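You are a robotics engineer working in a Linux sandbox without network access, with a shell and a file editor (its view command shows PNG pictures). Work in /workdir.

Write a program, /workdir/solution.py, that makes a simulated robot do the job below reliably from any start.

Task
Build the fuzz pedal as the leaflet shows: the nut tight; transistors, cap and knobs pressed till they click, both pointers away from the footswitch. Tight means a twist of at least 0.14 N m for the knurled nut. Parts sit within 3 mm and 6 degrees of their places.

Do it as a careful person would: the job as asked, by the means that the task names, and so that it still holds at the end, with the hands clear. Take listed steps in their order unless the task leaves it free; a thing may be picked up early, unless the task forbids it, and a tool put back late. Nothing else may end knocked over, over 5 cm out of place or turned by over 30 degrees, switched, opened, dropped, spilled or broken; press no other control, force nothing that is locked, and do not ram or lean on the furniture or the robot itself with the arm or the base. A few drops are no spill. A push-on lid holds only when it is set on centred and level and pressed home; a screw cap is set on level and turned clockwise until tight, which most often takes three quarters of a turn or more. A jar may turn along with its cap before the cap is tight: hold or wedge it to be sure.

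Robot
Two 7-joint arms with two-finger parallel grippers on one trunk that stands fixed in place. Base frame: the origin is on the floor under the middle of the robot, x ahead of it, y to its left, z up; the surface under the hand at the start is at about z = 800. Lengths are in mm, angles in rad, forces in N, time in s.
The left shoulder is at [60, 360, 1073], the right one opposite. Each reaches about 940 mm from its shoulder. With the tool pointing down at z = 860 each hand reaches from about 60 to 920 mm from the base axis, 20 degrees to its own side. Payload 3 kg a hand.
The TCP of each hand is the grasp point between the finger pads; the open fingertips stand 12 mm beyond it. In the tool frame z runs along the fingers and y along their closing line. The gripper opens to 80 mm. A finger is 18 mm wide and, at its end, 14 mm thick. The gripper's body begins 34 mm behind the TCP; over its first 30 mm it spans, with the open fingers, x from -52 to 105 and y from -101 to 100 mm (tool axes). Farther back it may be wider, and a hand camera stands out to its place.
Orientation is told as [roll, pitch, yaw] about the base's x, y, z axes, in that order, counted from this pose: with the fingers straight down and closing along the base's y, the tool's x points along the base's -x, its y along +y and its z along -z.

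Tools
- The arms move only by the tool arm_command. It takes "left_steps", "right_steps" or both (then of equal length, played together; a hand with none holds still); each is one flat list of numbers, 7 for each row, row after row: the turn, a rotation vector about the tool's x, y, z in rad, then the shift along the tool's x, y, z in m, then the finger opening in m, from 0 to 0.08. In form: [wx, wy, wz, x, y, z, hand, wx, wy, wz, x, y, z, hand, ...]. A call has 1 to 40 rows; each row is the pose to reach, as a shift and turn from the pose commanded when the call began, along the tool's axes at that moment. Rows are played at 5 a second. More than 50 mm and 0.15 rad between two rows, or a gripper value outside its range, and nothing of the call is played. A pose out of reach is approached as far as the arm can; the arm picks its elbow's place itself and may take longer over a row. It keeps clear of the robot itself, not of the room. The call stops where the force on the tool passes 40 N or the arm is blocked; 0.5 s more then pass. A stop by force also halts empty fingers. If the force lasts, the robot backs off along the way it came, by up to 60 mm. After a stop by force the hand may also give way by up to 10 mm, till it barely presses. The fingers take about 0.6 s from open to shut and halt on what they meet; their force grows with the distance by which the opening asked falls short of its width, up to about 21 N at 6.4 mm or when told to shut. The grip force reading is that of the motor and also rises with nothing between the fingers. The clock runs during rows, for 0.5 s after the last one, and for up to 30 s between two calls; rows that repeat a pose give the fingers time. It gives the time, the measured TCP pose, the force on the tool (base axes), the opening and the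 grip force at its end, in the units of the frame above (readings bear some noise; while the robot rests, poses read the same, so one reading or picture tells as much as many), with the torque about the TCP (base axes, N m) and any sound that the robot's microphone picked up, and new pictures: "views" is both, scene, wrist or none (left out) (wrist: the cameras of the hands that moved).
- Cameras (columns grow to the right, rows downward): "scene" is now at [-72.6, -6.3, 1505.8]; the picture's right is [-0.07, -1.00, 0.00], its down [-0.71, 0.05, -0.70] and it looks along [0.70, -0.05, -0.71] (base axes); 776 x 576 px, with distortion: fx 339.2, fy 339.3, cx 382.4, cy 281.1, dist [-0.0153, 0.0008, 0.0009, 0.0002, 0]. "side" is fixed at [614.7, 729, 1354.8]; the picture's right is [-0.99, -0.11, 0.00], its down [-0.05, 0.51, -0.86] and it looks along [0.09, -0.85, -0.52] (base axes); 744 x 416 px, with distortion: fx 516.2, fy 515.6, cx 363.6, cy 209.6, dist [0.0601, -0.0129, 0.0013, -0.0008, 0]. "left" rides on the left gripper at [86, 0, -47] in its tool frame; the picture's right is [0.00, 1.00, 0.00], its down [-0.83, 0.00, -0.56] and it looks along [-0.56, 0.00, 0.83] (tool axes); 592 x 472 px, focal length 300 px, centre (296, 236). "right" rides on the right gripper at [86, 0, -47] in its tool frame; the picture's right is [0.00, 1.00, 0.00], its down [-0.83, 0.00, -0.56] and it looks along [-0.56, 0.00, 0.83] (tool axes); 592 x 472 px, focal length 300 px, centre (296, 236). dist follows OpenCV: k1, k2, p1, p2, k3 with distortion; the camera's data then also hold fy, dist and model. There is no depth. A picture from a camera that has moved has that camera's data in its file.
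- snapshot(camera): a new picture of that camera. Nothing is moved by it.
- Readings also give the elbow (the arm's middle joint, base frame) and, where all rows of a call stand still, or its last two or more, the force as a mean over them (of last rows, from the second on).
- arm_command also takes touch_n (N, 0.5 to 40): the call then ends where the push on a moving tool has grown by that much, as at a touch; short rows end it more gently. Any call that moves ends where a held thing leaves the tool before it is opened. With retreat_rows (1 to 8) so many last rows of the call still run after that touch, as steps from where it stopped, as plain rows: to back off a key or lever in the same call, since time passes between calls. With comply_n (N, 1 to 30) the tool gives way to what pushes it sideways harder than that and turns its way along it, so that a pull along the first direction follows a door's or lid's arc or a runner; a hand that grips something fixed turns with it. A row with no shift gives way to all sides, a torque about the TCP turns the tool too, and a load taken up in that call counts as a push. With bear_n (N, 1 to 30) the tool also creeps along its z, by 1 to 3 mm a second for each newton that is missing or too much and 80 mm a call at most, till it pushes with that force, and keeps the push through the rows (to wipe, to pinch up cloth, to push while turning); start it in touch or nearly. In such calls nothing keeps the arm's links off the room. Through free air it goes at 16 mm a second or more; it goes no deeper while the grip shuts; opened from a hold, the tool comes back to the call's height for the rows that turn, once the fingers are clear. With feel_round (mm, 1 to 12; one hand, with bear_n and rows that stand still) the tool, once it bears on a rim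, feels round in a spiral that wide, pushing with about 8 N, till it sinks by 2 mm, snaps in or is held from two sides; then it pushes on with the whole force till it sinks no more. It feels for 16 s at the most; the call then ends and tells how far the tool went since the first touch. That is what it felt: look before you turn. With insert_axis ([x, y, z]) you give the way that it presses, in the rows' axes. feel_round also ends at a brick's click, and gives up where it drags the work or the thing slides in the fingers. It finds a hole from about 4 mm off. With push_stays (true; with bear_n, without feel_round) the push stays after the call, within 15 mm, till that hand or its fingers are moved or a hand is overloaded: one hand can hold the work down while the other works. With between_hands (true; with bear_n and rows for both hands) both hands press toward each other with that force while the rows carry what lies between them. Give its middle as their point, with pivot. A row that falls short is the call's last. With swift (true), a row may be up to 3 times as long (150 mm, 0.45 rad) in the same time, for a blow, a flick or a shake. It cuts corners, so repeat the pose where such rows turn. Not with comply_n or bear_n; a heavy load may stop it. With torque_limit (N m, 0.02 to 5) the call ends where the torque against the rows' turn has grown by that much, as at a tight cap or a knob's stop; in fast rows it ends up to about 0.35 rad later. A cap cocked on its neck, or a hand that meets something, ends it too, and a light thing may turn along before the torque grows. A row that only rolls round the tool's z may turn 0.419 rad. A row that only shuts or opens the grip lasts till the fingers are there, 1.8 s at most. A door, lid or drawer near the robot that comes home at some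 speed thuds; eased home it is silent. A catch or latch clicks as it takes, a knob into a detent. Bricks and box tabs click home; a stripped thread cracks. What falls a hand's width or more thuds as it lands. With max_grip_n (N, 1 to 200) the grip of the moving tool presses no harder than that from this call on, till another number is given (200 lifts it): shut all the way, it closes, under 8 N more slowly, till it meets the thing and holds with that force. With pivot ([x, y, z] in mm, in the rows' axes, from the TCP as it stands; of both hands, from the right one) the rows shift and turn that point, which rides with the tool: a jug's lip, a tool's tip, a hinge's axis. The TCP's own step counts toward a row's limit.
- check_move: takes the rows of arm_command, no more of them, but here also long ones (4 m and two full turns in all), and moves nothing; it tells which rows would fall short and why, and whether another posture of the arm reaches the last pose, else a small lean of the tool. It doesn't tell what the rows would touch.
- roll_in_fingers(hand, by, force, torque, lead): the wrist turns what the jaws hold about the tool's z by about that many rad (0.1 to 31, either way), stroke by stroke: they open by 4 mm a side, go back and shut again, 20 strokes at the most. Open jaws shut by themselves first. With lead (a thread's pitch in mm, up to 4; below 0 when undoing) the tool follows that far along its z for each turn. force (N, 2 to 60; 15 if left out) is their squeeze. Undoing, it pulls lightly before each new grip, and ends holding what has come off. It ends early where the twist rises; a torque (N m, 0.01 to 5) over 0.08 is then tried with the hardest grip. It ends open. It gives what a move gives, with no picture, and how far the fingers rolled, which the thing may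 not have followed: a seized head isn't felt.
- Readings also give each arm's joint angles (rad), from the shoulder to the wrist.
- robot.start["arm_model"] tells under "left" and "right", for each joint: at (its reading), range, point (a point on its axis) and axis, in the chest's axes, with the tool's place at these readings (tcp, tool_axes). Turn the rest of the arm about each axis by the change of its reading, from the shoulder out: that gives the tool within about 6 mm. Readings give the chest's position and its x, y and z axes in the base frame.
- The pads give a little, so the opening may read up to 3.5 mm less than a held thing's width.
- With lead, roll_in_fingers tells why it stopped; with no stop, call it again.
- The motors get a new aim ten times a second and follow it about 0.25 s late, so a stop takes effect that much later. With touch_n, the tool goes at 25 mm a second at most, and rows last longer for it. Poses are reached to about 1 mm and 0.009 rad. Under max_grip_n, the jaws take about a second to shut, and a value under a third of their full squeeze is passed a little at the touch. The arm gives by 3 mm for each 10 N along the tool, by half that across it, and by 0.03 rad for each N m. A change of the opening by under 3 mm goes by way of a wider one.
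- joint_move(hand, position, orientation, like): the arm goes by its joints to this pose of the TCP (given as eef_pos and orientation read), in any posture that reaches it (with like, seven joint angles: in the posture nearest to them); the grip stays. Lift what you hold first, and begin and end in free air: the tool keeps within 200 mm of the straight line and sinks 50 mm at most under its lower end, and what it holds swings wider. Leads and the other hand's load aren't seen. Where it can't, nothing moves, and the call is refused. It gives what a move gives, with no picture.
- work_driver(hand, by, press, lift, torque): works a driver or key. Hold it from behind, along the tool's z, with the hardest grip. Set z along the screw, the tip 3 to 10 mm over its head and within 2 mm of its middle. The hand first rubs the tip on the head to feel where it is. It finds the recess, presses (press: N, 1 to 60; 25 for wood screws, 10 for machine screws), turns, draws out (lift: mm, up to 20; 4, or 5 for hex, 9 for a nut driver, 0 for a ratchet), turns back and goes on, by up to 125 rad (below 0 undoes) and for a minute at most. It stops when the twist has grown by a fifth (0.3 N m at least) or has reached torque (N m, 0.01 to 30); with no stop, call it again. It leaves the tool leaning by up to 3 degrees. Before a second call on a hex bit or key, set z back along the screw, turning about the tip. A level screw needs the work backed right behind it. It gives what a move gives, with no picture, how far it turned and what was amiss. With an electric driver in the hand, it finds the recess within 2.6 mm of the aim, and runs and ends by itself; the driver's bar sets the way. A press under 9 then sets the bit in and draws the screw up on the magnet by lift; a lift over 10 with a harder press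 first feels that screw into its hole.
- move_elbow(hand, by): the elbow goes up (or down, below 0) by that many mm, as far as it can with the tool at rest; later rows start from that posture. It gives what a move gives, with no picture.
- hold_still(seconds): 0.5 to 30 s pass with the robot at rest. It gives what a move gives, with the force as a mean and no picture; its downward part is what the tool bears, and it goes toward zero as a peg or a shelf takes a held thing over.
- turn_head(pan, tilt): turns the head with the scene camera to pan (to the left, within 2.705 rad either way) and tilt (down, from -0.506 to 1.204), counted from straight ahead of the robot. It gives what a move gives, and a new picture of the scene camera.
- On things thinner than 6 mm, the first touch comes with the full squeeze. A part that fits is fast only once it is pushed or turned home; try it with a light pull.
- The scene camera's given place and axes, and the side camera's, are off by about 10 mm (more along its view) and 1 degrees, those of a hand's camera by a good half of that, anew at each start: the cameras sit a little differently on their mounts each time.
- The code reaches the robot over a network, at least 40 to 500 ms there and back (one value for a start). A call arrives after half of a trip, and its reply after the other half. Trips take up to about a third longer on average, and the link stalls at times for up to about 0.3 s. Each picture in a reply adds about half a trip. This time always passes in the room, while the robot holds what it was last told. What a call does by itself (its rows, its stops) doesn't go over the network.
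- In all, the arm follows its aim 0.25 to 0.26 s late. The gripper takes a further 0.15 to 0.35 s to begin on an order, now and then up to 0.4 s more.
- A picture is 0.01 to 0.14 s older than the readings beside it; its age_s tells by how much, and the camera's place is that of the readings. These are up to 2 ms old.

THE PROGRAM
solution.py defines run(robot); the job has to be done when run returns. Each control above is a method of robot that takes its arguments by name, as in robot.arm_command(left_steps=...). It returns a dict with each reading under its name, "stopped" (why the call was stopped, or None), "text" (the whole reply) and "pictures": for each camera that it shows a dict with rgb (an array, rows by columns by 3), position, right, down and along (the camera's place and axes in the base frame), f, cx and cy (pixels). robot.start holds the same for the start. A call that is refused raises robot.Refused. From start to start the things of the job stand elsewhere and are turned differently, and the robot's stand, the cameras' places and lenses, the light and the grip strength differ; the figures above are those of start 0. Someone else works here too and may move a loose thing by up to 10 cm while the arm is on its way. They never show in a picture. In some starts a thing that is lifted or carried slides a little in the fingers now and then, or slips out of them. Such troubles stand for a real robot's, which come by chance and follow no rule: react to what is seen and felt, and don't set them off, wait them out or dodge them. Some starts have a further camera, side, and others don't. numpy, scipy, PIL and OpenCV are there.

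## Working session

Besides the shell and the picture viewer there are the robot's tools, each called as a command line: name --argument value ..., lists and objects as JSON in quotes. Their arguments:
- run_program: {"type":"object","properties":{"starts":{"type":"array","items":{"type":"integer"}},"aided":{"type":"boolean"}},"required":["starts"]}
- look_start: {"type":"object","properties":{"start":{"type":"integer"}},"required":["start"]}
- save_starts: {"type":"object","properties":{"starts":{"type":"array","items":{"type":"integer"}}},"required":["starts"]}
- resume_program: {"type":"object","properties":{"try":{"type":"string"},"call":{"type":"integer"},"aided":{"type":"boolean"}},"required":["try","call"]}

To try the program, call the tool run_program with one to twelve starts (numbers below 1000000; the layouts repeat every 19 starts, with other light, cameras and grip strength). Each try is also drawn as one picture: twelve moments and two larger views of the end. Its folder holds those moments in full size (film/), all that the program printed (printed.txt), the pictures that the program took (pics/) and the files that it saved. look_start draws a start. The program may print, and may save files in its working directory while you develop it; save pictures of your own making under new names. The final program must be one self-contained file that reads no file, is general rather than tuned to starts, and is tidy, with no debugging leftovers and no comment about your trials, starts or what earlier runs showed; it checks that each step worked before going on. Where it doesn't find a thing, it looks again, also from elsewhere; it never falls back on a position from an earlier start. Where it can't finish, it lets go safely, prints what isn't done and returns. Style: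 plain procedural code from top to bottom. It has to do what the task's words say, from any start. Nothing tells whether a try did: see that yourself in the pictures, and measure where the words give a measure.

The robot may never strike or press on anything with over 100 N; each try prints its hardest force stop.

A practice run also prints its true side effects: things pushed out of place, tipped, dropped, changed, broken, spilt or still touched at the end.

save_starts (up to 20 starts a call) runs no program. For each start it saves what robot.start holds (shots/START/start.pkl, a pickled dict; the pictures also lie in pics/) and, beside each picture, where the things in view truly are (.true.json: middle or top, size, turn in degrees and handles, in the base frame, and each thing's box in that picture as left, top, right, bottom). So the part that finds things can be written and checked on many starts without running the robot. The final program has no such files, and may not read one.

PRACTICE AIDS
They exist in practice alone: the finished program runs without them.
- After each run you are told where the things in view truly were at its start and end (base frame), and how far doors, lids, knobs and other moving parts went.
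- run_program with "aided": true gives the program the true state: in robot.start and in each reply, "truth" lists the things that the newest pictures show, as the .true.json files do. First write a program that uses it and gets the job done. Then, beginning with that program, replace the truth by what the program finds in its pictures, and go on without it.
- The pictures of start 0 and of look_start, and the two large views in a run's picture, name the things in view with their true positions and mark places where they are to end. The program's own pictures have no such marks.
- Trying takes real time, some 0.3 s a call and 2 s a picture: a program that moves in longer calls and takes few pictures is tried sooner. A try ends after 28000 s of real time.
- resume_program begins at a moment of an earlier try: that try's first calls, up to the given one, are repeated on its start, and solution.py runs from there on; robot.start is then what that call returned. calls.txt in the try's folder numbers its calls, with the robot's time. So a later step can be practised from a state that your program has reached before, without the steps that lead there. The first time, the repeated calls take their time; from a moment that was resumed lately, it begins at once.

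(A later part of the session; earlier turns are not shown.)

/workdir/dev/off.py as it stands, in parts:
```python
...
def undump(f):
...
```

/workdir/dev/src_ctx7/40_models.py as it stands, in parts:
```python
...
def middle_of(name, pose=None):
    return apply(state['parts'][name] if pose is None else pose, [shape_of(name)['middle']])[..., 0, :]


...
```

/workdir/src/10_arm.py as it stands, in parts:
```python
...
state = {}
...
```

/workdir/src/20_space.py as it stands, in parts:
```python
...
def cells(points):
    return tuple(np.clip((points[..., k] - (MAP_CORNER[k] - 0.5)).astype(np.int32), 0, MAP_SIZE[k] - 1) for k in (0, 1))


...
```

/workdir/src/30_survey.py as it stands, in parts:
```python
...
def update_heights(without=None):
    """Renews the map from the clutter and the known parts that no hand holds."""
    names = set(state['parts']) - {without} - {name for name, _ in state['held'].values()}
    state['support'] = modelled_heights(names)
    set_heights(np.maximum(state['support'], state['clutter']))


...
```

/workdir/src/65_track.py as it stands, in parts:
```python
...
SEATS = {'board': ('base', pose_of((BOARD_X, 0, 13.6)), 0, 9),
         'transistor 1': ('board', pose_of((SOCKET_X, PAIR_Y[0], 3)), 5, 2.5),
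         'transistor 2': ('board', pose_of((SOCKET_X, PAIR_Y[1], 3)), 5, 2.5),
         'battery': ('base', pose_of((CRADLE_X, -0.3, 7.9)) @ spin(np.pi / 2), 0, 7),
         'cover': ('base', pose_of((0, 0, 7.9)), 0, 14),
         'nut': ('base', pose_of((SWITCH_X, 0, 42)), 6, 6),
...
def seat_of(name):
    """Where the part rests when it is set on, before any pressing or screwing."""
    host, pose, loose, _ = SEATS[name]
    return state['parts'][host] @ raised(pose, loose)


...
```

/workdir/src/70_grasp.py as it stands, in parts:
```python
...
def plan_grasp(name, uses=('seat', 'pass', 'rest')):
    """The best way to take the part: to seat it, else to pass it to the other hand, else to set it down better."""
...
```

```bash
cd /workdir; cp -r src dev/src_ctx8; W=150 dev/L 034_start138 'elbow\|roll\|grip\|heard' | sed -n 1,135p
```

```text
125 survey [('base', 665, 50, 846, 0), ('cove', 569, -107, 828, 0), ('boar', 710, -50, 840, 0), ('blue', 726, 329, 808, 0), ('crea', 783, 318, 808, 0)
167 locate base [665.3 49.9 846. ] tilt 0 yaw -0.1 [ 0.7 0.92 4154.79] off [ 0.2 -0.1 0. ] TRUE [665.0, 50.0, 846.0] y-90.0 t0
228 locate cap [ 683.7 -146.7 818.5] tilt 0 yaw -2.6 [ 0.59 0.81 296.37] off [-0.4 0.4 -0. ] TRUE [684.0, -147.0, 818.0] y27.0 t0
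228 ASIDE cap 8.799619548216217
250 over cap [ 0.65 0.75 70.61] 0.68
255 run-in [ 1.4 -0.18 0.15] [-0. -0.1 -0.4] None
256 down None 1.83
262 set down cap [-46.52 86.54 -2.55 -0.1 ] 0.8 1
273 run-in [-0.14 -0.92 0. ] [-0.1 0.1 0.2] None
279 STEP fit_part board 0
304 locate board [709.8 -50.4 839.9] tilt 0 yaw 0.0 [ 0.75 0.8 1921.57] off [ 0.2 -0.4 -0.1] TRUE [710.0, -50.0, 840.0] y-90.0 t0
304 plan board ('left', 'seat', 0.1, 48.2, 61, 0)
336 over board [ 0.7 0.74 378.27] 0.9
340 run-in [ 0.66 -0.7 0. ] [ 0.1 -0. 0.1] None
342 down None 1.64
354 in hand [ 0.02 0.31 -0.41] [-0.2 -0.3 -0.1] [0.53 0.41 0.36 0.47 0.39] 46.7 [697.4 49.8 869.2] TRUE [697.0, 50.0, 869.0] y-90.0 t0
360 run-in [0.05 1.48 0. ] [-0.1 0.2 -0.2] None
364 lowered stopped in row 14 TOUCH [-0.05 -0.76 1.11] TRUE [698.0, 49.0, 846.0] y-90.0 t1
380 assembly 0.71 [ 0.1 -0.5 0. ] [665.4 49.4 812. ] -0.4 TRUE [665.0, 50.0, 846.0] y-90.0 t0
380 inspect board [-0.3 -0.3 0.8] [ 0. -0. -0.1] [ 0.75 0.8 1899.24] True TRUE [697.0, 49.0, 846.0] y-90.0 t0
380 STEP fit_part transistor 1 0
396 locate transistor 1 [542.3 163.7 808. ] tilt 0 yaw -123.0 [ 0.72 0.58 143.65] off [-0.1 -0.3 0. ] TRUE [542.0, 164.0, 808.0] y89.0 t0
396 plan transistor 1 ('left', 'seat', 0.1, 9.2, 23, 0)
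407 over transistor 1 [ 0.71 0.56 36.28] 0.65
412 run-in [-0.89 0.41 0. ] [ 0. -0.1 -0. ] None
413 down None 0.85
423 in hand [-0.1 0.01 0.07] [-0. 1.2 0. ] [0.61 0.27 0.32 0.31 0.47] 8.7 [682.3 62.5 858.1] TRUE [682.0, 62.0, 858.0] y95.0 t0
429 run-in [-0.55 -0.43 0. ] [ 0.1 0.5 -0.2] None
433 lowered stopped in row 12 TOUCH [0.45 0.43 0.59] TRUE [682.0, 64.0, 843.0] y95.0 t1
447 assembly 0.68 [-0. -0. -0.] [665.4 49.4 812. ] -0.4 TRUE [665.0, 50.0, 846.0] y-90.0 t0
447 inspect board [0. 0.3 0.8] [-0.2 -0.1 -0.4] [ 0.77 0.79 1800.96] True TRUE [698.0, 49.0, 846.0] y-91.0 t0
447 inspect transistor 1 [ 0.3 -0.6 1.3] [ 2.1 -1.4 -123. ] [ 0.79 0.72 197.49] True TRUE [682.0, 64.0, 843.0] y95.0 t1
447 STEP fit_part transistor 2 0
467 locate transistor 2 [554. 46.7 808. ] tilt 0 yaw -4.3 [ 0.71 0.54 132.34] off [ 0. -0.5 0. ] TRUE [554.0, 47.0, 808.0] y-89.0 t0
467 plan transistor 2 ('right', 'seat', 0.5, 9.2, 23, 6)
495 over transistor 2 [0.59 0.33 3.75] 1.41
495 STEP fit_part transistor 2 1
528 locate transistor 2 [554. 46.8 808.4] tilt 1 yaw -4.9 [ 0.76 0.58 153.99] off [-0. 0.1 0.4] TRUE [554.0, 47.0, 808.0] y-89.0 t0
550 assembly 0.65 [-0.2 0.4 -0. ] [665.2 49.8 812. ] -0.1 TRUE [665.0, 50.0, 846.0] y-90.0 t0
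550 inspect board [-0.2 -0.2 0.8] [-0.2 -0. -0.7] [ 0.76 0.8 1879.87] True TRUE [698.0, 49.0, 846.0] y-91.0 t0
550 inspect transistor 1 [ 0.1 -0.6 1.4] [ 1.2 -0.5 -119.2] [ 0.75 0.7 183.87] True TRUE [682.0, 64.0, 843.0] y95.0 t1
550 plan transistor 2 ('left', 'seat', 0.8, 9.2, 19, 4)
567 over transistor 2 [0.52 0.4 3.66] 0.27
571 run-in [ 0.83 0.05 -0. ] [0.1 0.1 0. ] None
572 down None 1.54
585 in hand [-0.29 0.03 0.63] [ 0. 1.3 -0. ] [0.44 0.58 0.29 0.49 0.49] 8.1 [682.1 34.7 857.1] TRUE [682.0, 35.0, 857.0] y-2.0 t1
591 run-in [ 0.31 -0.01 0. ] [ 0. 0. -0.] None
593 lowered stopped in row 6 (TOUCH [0.34 0.49 1.79] TRUE [682.0, 36.0, 844.0] y-2.0 t1
608 assembly 0.71 [-0.1 -0.6 -0. ] [665.1 49.2 812. ] -0.3 TRUE [665.0, 50.0, 846.0] y-90.0 t0
608 inspect board [-0.5 0.5 1.1] [-0.2 0.1 -0.1] [ 0.76 0.82 1854.05] True TRUE [697.0, 50.0, 846.0] y-90.0 t0
608 inspect transistor 1 [ 0.5 -1.1 1.6] [ -0.1 -3.1 -115.3] [ 0.76 0.74 191.57] True TRUE [682.0, 64.0, 843.0] y96.0 t0
608 inspect transistor 2 [0.2 0.3 3. ] [-1.1 0.6 77.4] [ 0.77 0.79 209.47] False TRUE [681.0, 36.0, 844.0] y-2.0 t1
608 STEP fit_part transistor 2 2
627 locate transistor 2 [681.4 35.8 844.5] tilt 0 yaw 83.5 [ 0.74 0.73 186.19] off [-0.3 0.2 -0.1] TRUE [681.0, 36.0, 844.0] y-2.0 t1
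643 assembly 0.68 [0.1 0.6 0.1] [665.3 49.8 812. ] 0.1 TRUE [665.0, 50.0, 846.0] y-90.0 t0
643 inspect board [-0.7 -0.1 0.8] [-0.1 -0.2 -0.4] [ 0.75 0.76 1647.5 ] True TRUE [697.0, 50.0, 846.0] y-90.0 t0
643 inspect transistor 1 [ 0.1 -0.4 1.4] [ 1.6 -0.6 -109.9] [ 0.77 0.78 210.05] True TRUE [682.0, 64.0, 843.0] y96.0 t0
643 plan transistor 2 ('left', 'seat', 0.2, 9.2, 23, 1)
654 over transistor 2 [ 0.71 0.82 54. ] 0.11
659 run-in [-0.05 -0.9 0. ] [-0. -0.1 0.1] None
660 down None 1.07
669 in hand [ 0.03 -0.01 1.02] [ 0. 0.6 -0. ] [0.48 0.47 0.4 0.42 0.45] 8.6 [682. 35.9 857.3] TRUE [681.0, 36.0, 857.0] y3.0 t1
675 run-in [ 0.2 -0.31 0. ] [-0.2 -0.2 0.2] None
678 lowered stopped in row 14 TOUCH [-0.13 0.23 0.28] TRUE [681.0, 36.0, 843.0] y3.0 t0
697 assembly 0.66 [-0.2 0. 0. ] [665.1 49.8 812. ] -0.1 TRUE [665.0, 50.0, 846.0] y-90.0 t0
697 inspect board [-0.7 -0.6 0.8] [-0.1 0.1 -1.2] [ 0.78 0.8 1808.48] True TRUE [697.0, 49.0, 846.0] y-91.0 t0
697 inspect transistor 1 [-0. -0.5 1.2] [ -0.3 -0.2 -115.5] [ 0.77 0.73 195.92] True TRUE [682.0, 64.0, 843.0] y95.0 t0
697 inspect transistor 2 [-0.1 0.4 1.1] [ 0.9 0.5 94.1] [ 0.77 0.76 200.72] True TRUE [681.0, 36.0, 843.0] y2.0 t0
697 STEP press_home transistor 2 0
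697 press ('transistor 1', 'transistor 2') right (array([[0. , 0.67]]), 1.107335778262848e-09)
722 run-in [-0.31 0.15 0. ] [-0.2 0.2 -0.1] None
729 pressed None [ 0.31 0.25 -9.14] [-3.0, -1.9, 13.2]
757 assembly 0.68 [ 0.4 -0.2 -0.2] [665.4 49.6 812. ] -0.2 TRUE [665.0, 50.0, 846.0] y-90.0 t0
757 inspect board [-0.6 -0.2 0.5] [ 0. 0.1 -1. ] [ 0.73 0.77 1606.83] True TRUE [697.0, 49.0, 846.0] y-91.0 t0
757 inspect transistor 1 [ 0.4 -0.7 -4.3] [ 0.8 -2.5 -104.8] [ 0.72 0.73 180.47] True TRUE [682.0, 64.0, 837.0] y94.0 t0
757 inspect transistor 2 [-0.8 0.1 -4.3] [ 1.4 4. 77.1] [ 0.69 0.69 163.83] True TRUE [681.0, 36.0, 837.0] y2.0 t1
757 STEP fit_part battery 0
786 locate battery [ 834.9 -107.1 815.4] tilt 27 yaw -152.8 [ 0.69 0.69 675.68] off [-0.3 -0.2 0.1] TRUE [835.0, -107.0, 816.0] y27.0 t27
786 plan battery ('right', 'rest', 5.2, 48.3, 62, 8)
810 over battery [ 0.74 0.65 173.34] 0.42
814 run-in [0.04 0.22 0.02] [ 0.1 -0. -0. ] None
816 down None 1.11
822 set down battery [32.74 99.89 -3.08 0.32] 1.2 8
832 run-in [-0.45 0.13 0. ] [-0.3 0.2 0.1] None
838 STEP fit_part battery 1
862 locate battery [705.1 163.1 820. ] tilt 0 yaw -106.0 [ 0.65 0.78 722.71] off [ 7.9 -0.9 -3.6] TRUE [705.0, 163.0, 820.0] y75.0 t0
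890 assembly 0.72 [-0.4 -0.4 -0.3] [665. 49.2 812. ] -0.3 TRUE [665.0, 50.0, 846.0] y-90.0 t0
890 inspect board [-0.5 0.1 0.6] [-0.2 0.1 -1. ] [ 0.74 0.83 1849.71] True TRUE [697.0, 49.0, 846.0] y-91.0 t0
890 inspect transistor 1 [ 0.1 -1.4 -4.2] [ -2.7 -2.8 -94.1] [ 0.68 0.71 160.8 ] True TRUE [682.0, 64.0, 837.0] y94.0 t0
890 inspect transistor 2 [-0.1 -0.6 -4.5] [-2.6 4. 74.5] [ 0.71 0.71 170.39] True TRUE [681.0, 36.0, 837.0] y2.0 t1
890 plan battery ('left', 'seat', 0.4, 48.3, 62, 7)
907 over battery [ 0.78 0.65 178.57] 0.51
912 run-in [ 0.13 0.22 -0. ] [-0. -0. -0.1] None
913 down None 0.8
929 in hand [-0.01 0.13 -0.74] [-0.3 -1. -0. ] [0.69 0.37 0.57 0.35 0.5 ] 48.3 [638.8 51.1 849.4] TRUE [639.0, 51.0, 849.0] y-90.0 t0
935 run-in [0.22 0.01 0. ] [ 0.1 -0.3 -0.3] None
939 lowered stopped in row 11 TOUCH [ 0.05 -1.41 1.13] TRUE [637.0, 48.0, 829.0] y-90.0 t1
953 assembly 0.69 [ 0.3 -0. -0.3] [665.3 49.2 812. ] -0.3 TRUE [665.0, 50.0, 846.0] y-90.0 t0
953 inspect board [-0.7 0.1 0.7] [-0.3 0.1 -1. ] [ 0.74 0.8 1729.2 ] True TRUE [697.0, 49.0, 846.0] y-91.0 t0
953 inspect transistor 1 [ 0. -1. -4.4] [ -1.9 -2. -89.1] [ 0.7 0.78 181.57] True TRUE [682.0, 64.0, 837.0] y94.0 t0
953 inspect transistor 2 [ 0.5 -0.4 -4.3] [-3.4 1.4 75.1] [ 0.7 0.75 178.31] True TRUE [681.0, 36.0, 837.0] y2.0 t1
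953 inspect battery [-0.8 1. -0.2] [1.1 0.1 0.5] [ 0.71 0.78 784.74] True TRUE [637.0, 49.0, 828.0] y-90.0 t0
953 STEP fit_part cover 0
978 locate cover [ 569.3 -107.3 828.3] tilt 0 yaw -85.0 [ 0.86 0.77 3069.01] off [ 0.3 -0.3 -0.1] TRUE [569.0, -107.0, 829.0] y-175.0 t0
978 plan cover ('right', 'seat', 1.6, 58.2, 74, 6)
996 over cover [ 0.86 0.67 513.5 ] 0.17
1000 run-in [-0.24 -0.03 0.02] [-0.1 0.4 -0.1] None
1001 down None 0.78
1016 in hand [-0.47 -1.33 0.23] [ 3.2 -0.1 -0.3] [0.59 0.59 0.43 0.24 0.34] 58.0 [665.8 50.2 862.5] TRUE [666.0, 50.0, 864.0] y-90.0 t7
1022 run-in [-0.18 -0.5 0. ] [-0.2 -0.2 -0. ] stopped in row 1 (TOUCH
1022 lowered stopped in row 1 (TOUCH [ 0.18 0.5 16.93] TRUE [666.0, 50.0, 855.0] y-90.0 t3
1023 in hand [ 0.18 -0.2 -0.11] [ 2.3 -0.1 0.1] [0.82 0.82 0.79 0.26 0.27] 58.2 [665.6 48.5 865.4] TRUE [666.0, 49.0, 866.0] y-90.0 t3
1030 run-in [-0.21 -0.07 0. ] [ 0. -0.2 0.2] None
1034 lowered None [-0.59 -0.2 -0.28] TRUE [666.0, 49.0, 837.0] y-90.0 t1
1060 assembly 0.76 [ 0.4 -0.4 -0.4] [665.7 48.8 812. ] -0.1 TRUE [665.0, 49.0, 846.0] y-90.0 t0
1060 inspect cover [-0.1 -0.2 -0. ] [ 0.1 -0.2 -0.3] [ 0.75 0.78 2586.45] True TRUE [666.0, 49.0, 837.0] y-90.0 t0
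1060 STEP fit_part nut 0
1076 locate nut [548.8 328. 804.9] tilt 0 yaw 2.8 [ 0.82 0.66 370.5 ] off [-0.2 -0.1 -0. ] TRUE [549.0, 328.0, 805.0] y17.0 t0
1076 plan nut ('left', 'seat', 0.5, 21.5, 35, 0)
1089 over nut [ 0.88 0.68 100.37] 0.1
1093 run-in [-0.18 -0.62 -0. ] [-0.1 0. 0.4] None
1094 down None 1.15
1106 in hand [0.19 0.08 0.24] [ 0.2 -0.2 0. ] [0.84 0.46 0.41 0.44 0.66] 21.1 [607.5 48.9 883.5] TRUE [608.0, 49.0, 884.0] y3.0 t0
1112 run-in [0.5 0.26 0. ] [ 0.1 -0.1 -0. ] None
1114 lowered stopped in row 5 (TOUCH [-0.5 0.04 5.21] TRUE [605.0, 49.0, 870.0] y3.0 t0
1115 in hand [ 0.1 0.11 -0.34] [0.1 0.1 0. ] [0.85 0.46 0.39 0.44 0.68] 21.1 [605.9 48.2 885.1] TRUE [606.0, 48.0, 885.0] y3.0 t0
1121 run-in [ 0.1 -0.09 0. ] [ 0. 0.1 -0. ] None
1123 lowered stopped in row 3 (TOUCH [-0.12 0.07 6.05] TRUE [607.0, 49.0, 871.0] y3.0 t0
1124 in hand [ 0.06 -0.29 -0.19] [-0.1 0.1 0. ] [0.85 0.44 0.33 0.44 0.71] 21.1 [606.1 49.2 884.6] TRUE [607.0, 49.0, 884.0] y3.0 t0
1130 run-in [-0.03 0.54 0. ] [-0.2 -0.3 -0. ] None
1132 lowered stopped in row 5 (TOUCH [ 0.13 -0.14 5.94] TRUE [605.0, 49.0, 871.0] y3.0 t0
1133 in hand [ 0.02 0.46 -0.28] [0.2 0. 0. ] [0.83 0.45 0.33 0.44 0.68] 21.1 [604.7 49. 884.4] TRUE [605.0, 49.0, 884.0] y2.0 t0
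1139 run-in [ 0.02 -0.34 0. ] [ 0. 0.1 -0. ] None
1141 lowered stopped in row 7 (TOUCH [-0.63 0.03 0.42] TRUE [605.0, 49.0, 865.0] y2.0 t0
1157 assembly 0.85 [ 0.3 -0.5 -0.3] [666. 48.3 812. ] -0.0 TRUE [665.0, 49.0, 846.0] y-90.0 t0
```

```bash
cd /workdir; cat dev/ed.py; cat dev/t_plan.py; sed -n 1,60p dev/off.py; W=200 dev/L 034_start138 | grep elbow | head -8; ls runs/034_start138 | head -8
```

```text
def sub(f,a,b):
    s=open(f).read(); assert s.count(a)==1,(f,a[:50],s.count(a)); open(f,'w').write(s.replace(a,b))
def between(f,a,b,new):
    s=open(f).read(); i=s.index(a); j=s.index(b,i) if b else len(s); open(f,'w').write(s[:i]+new+s[j:])
A,S,V,M,F,D,T,G,H,J=['/workdir/src/'+n+'.py' for n in '10_arm 20_space 30_survey 40_models 50_fit 60_find 65_track 70_grasp 80_handle 90_main'.split()]
exec(open('/workdir/dev/off.py').read())
log=lambda *a:None
for n in [int(a) for a in sys.argv[1:]]:
    d=load2(n) if n in NEW else load(n); c=f'/workdir/dev/cache/sv{n}.pkl'; t0=time.time()
    if not os.path.exists(c):
        state['parts']={}; find_mat(sum(d['high'],[])); pairs=d['high']+d['low']; views=sum(pairs,[])
        for name in SEARCH_ORDER: find(name,views)
        note_clutter(pairs); pickle.dump((state['parts'],state['tint'],state['clutter']),open(c,'wb'))
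    state['parts'],state['tint'],state['clutter']=pickle.load(open(c,'rb')); update_heights()
    T=true_things(n); out=f'{n}(L{n%19}) {time.time()-t0:.0f}s'
    for name in SEATS:
        if name not in state['parts']: out+=f' | {name} MISSING'; continue
        e=min(np.linalg.norm(middle_of(name)-t['centre']) for t in T if KIND.get(t['name'],'#') in name)
        t0=time.time(); p=plan_grasp(name); dt=time.time()-t0; P=state['parts'][name]
        out+=f" | {name[:3]}{'(err %.0f)'%e if e>3 else ''}"+(f" t{np.degrees(tilt_of(P)):.0f}" if tilt_of(P)>.1 else '')
        out+=(f" {p['use']} {p['hand'][0]} c{p['cost']:.1f} w{p['span']:.0f} l{np.degrees(lean_of(P@p['grasp'])):.0f}" if p else ' NONE')+(f' {dt:.0f}s' if dt>3 else '')
        state['parts'][name]=seat_of(name); state['fitted'].append(name)
    print(out,flush=True)
import pickle,glob,sys,time,json,os,re
log=print
def dump(*a,**k): pass
def truth(*a): return ''
for _f in sorted(glob.glob('/workdir/src/[0-8]*.py')): exec(compile(open(_f).read(),_f,'exec'))
class Rb: pass
def load(n):
    f=glob.glob(f'/workdir/runs/02[34]_start{n}/survey.pkl')[0]
    d=pickle.load(open(f,'rb')); r=Rb(); r.start=d['start']; start_state(r)
    d['low']=[p for p in d['low'] if len(p)==2]
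    c=f'/workdir/dev/cache/cal{n}.pkl'
    if os.path.exists(c): state['correction']=pickle.load(open(c,'rb'))
    for p in d['high']+d['low']:
        for v in p:
            T=v['given']@inverse(CAMERA_MOUNT); v.setdefault('nearest',135)
            v.setdefault('fingers',[T@spin(a)@pose_of((0,v['opening']/2,0)) for a in (0,np.pi)])
    return d
def true_things(n):
    T={}
    for f in glob.glob(f'/workdir/shots/{n%19}/pics/*.true.json'):
        for x in json.load(open(f))['things']: T[(x['name'],tuple(x['centre']))]=x
    return list(T.values())
ALL=[3,95,97,99,100,101,102,105,107,109,110,111,113]
def tile(ims,cols,out='/workdir/dev/m.png'):
    h=max(i.shape[0] for i in ims)+2;w=max(i.shape[1] for i in ims)+2
    W=np.zeros(((len(ims)+cols-1)//cols*h,cols*w,3),np.uint8)
    for k,i in enumerate(ims): W[k//cols*h:k//cols*h+i.shape[0],k%cols*w:k%cols*w+i.shape[1]]=i
    cv2.imwrite(out,W[:,:,::-1])
KIND={'pedal base':'base','fuzz circuit board':'board','pedal cover':'cover','nine volt battery':'battery','germanium transistor':'transistor','knurled nut':'nut','footswitch cap':'cap','pointer knob':'knob'}
def true_pose(t,kind):
    m=SHAPES[kind]; yaw=np.radians(t['yaw']+(0 if kind=='battery' else 90))
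    P=pose_of(t['centre'])@spin(yaw+(np.pi if kind=='battery' else 0))@pose_of(-m['middle'])
    return P
def draw(v,model,pose,size=200,pad=1.5,edges=True):
    c=project(v,apply(pose,model['corners'])); mid=(c.min(0)+c.max(0))/2; r=np.ptp(c,axis=0).max()/2*pad; s=size/2/r
    M=np.array([[-s,0,size/2+s*mid[0]],[0,-s,size/2+s*mid[1]]])
    im=cv2.warpAffine(v['rgb'],M,(size,size),flags=cv2.INTER_CUBIC); im=(255*(im/255.)**0.8).astype(np.uint8)
    if edges:
        for p in project(v,apply(pose,outline(model,eye_in(pose,v))[0]))@M[:,:2].T+M[:,2]:
            x,y=np.round(p).astype(int)
            if 0<=x<size and 0<=y<size: im[y:y+1+(s>3),x:x+1+(s>3)]=(255,0,255)
    return im
cv2.setNumThreads(1)
NEW=[116,120,126,128,132]
def load2(n):
    d=pickle.load(open(glob.glob(f'/workdir/runs/02[67]_start{n}/survey.pkl')[0],'rb')); r=Rb(); r.start=d['start']; start_state(r)
    state['correction']=d['correction']; c=f'/workdir/dev/cache/mat{n}.pkl'
    if not os.path.exists(c):
        find_mat(sum(d['high'],[])); pickle.dump((state['parts'],state['tint']),open(c,'wb'))
    state['parts'],state['tint']=pickle.load(open(c,'rb'))
    for t,_ in d['close']:
        if KIND[t['name']] in ('base','cover'): state['parts'][KIND[t['name']]]=true_pose(t,KIND[t['name']])
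    return d
def name_of(t,pairs):
    k=KIND[t['name']]
    if k!='knob': return k
    v=pairs[0][0]; c=sample(v['rgb'],project(v,t['centre']+ring_points(4,2,12)))
    return 'blue knob' if likeness(c,v['hand'],'blue').mean()>0.3 else 'cream knob'
import gzip
def undump(f):
63 elbow right [-28. 64. 12.] [-17. 39. 4.] 0.2 1.3 [-0.08 0.62 0.59] [0.09 0.57 0.38]
99 elbow right [-27. -70. 6.] [-23. -60. 4.] 0.4 1.1 [-0.58 -0.9 0.22] [-0.54 -0.89 0.19]
112 elbow left [ -9. -69. 16.] [ -6. -49. 8.] 0.5 1.3 [-0.32 0.78 0.62] [-0.2 0.73 0.44]
166 elbow left [-36. -70. 14.] [-24. -47. 6.] 0.3 1.3 [-0.1 0.58 0.65] [0.06 0.52 0.45]
244 elbow right [ 17. 104. 12.] [11. 56. 3.] 1.3 1.3 [ 0.13 -0.93 -0.3 ] [-0.05 -0.89 -0.17]
269 elbow left [-28. -72. 12.] [-19. -48. 5.] 0.6 1.3 [-0.21 0.51 0.61] [-0.04 0.46 0.43]
288 elbow left [-24. 65. 5.] [-20. 54. 3.] 0.6 1.1 [-0.55 -0.9 0.2 ] [-0.5 -0.89 0.17]
304 elbow right [-27. 54. 10.] [-18. 36. 4.] 0.4 1.3 [0.08 0.7 0.46] [0.2 0.67 0.32]
calls.txt
d001_survey_.pkl
d002_locate_base.pkl
d003_locate_cap.pkl
d004_over_cap.pkl
d005_locate_board.pkl
d006_over_board.pkl
d007_held_board.pkl
```

```bash
cd /workdir; sed -n 60,90p dev/off.py; cat > dev/t_cap.py <<'E'
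exec(open('/workdir/dev/off.py').read())
log=lambda *a:None
d=undump('/workdir/runs/034_start138/d002_locate_base.pkl')
update_heights()
c=middle_of('cap'); i,j=cells(c); np.set_printoptions(linewidth=200)
print((state['clutter'][i-40:i+41:4,j-48:j+41:4]-800).clip(0).astype(int))
p=plan_grasp('cap'); print(p and (p['cost'],p['use']))
keep=state['clutter'].copy()
state['clutter'][state['clutter']<830]=0; p=plan_grasp('cap'); print('no low',p and (p['cost'],p['use']))
state['clutter']=keep.copy(); state['clutter'][state['clutter']>875]=0; p=plan_grasp('cap'); print('no tall',p and (p['cost'],p['use']))
state['clutter']=keep.copy()
for n in SEATS:
    if n=='cap': break
    state['parts'][n]=seat_of(n)
p=plan_grasp('cap'); print('late',p and (p['cost'],p['use']))
E
OMP_NUM_THREADS=1 python3 dev/t_cap.py
```

```text
def undump(f):
    d=pickle.load(gzip.open(f,'rb'))
    def fat(x):
        if isinstance(x,list): return [fat(y) for y in x]
        if isinstance(x,dict) and 'jpg' in x: return {**x,'rgb':np.ascontiguousarray(cv2.imdecode(x['jpg'],1)[:,:,::-1])}
        return x
    state.clear(); state.update(d['state']); state['clutter']=np.kron(state['clutter']/10,np.ones((2,2))).astype(np.float32); state['doubts']=[]; state['random']=np.random.default_rng(0)
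    d={k:fat(v) for k,v in d.items()}
    if 'pairs' in d: d['views']=sum(d['pairs'],[])
    return d
def dfile(run,k): return glob.glob(f'/workdir/runs/{run}/d{k:03d}_*.pkl')[0]
def draw2(v,items,centre,r,size=400):
    mid=project(v,[centre])[0]; s=size/2/(r*300/np.linalg.norm(camera(v)[:3,3]-centre))
    M=np.array([[-s,0,size/2+s*mid[0]],[0,-s,size/2+s*mid[1]]])
    im=cv2.warpAffine(v['rgb'],M,(size,size),flags=cv2.INTER_CUBIC); im=(255*(im/255.)**0.8).astype(np.uint8)
    for name,pose in items:
        for p in project(v,apply(pose,shown_edges(v,name,pose)[0]))@M[:,:2].T+M[:,2]:
            x,y=np.round(p).astype(int)
            if 0<=x<size and 0<=y<size: im[y:y+2,x:x+2]=(255,0,255)
    return im
[[ 0  0  0  0  0  0  0  0  0  0  0  0  0  0  0  0  0  0  0  0  0  0  0]
 [ 0  0  0  0  0  0  0  0  0  0  0  0  0  0  0  0  0  0  0  0  0  0  0]
 [ 0  0  0  0  0  0  0  0  0  0  0  0  0  0  0  0  0  0  0  0  0  0  0]
 [ 0  0  0  0  0  0  0  0  0  0  0  0  0  0  0  0  0  0  0  0  0  0  0]
 [ 0  0  0  0  0  0  0  0  0  0  0  0  0  0  0  0  0  0  0  0  0  0  0]
 [ 0  0  0  0  0  0  0  0  0  0  0  0  0  0  0  0  0  0  0  0  0  0  0]
 [ 0  0  0  0  0  0  0  0  0  0  0  0  0  0  0  0  0  0  0  0  0  0  0]
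 [ 0  0  0  0  0  0  0  0  0  0  0  0  0  0  0  0  0  0  0  0  0  0  0]
 [ 0  0  0  0  0  0  0  0  0  0  0  0  0  0  0  0  0  0  0  0  0  0  0]
 [ 0  0  0  0  0  0  0  0  0  0  0  0  0  0  0  0  0  0  0  0  0  0  0]
 [ 0  0  0  0  0  0  0  0  0  0  0  0  0  0  0  0  0  0  0  0  0  0  0]
 [ 0  0  0  0  0  0  0  0  0  0  0  0  0  0  0  0  0  0  0  0  0  0  0]
 [ 0  0  0  0  0  0  0  0  0  0  0  0  0  0  0  0 18 18  0  0  0  0  0]
 [ 0  0  0  0  0 18 18 19 19 18  0  0  0  0  0 18 18 18 18 18 18 18 18]
 [ 0  0  0  0  0 18 18 18 18 19 19 19 18 20 19 18 18 18 18 18 18 19 18]
 [ 0  0  0  0  0 18 18 18 18 18 18 18 18 20 20 18 18 18 18 18 18 19 18]
 [ 0  0  0  0  0 18 18 18 18 18 18 18 18 18 18 18 18 18 18 19 19 19 18]
 [ 0  0  0  0  0 18 18 18 18 18 18 18 18 18 18 18 18 18 18 18 18 18 18]
 [ 0  0  0  0  0 18 18 18 18 19 19 18 17 17 18 18 18 18 18 18 17 18 18]
 [ 0  0  0  0  0 18 19 19 19 19 18 18 18 18 17 18 17 17 18 18 17 18 18]
 [ 0  0  0  0  0  0 18 19 19 18 18 18 18 18 17 18 17 17 18 18 17 18 18]]
None
no low (np.float64(0.24039070098052623), 'seat')
no tall (np.float64(0.6703409365619581), 'seat')
late None
```

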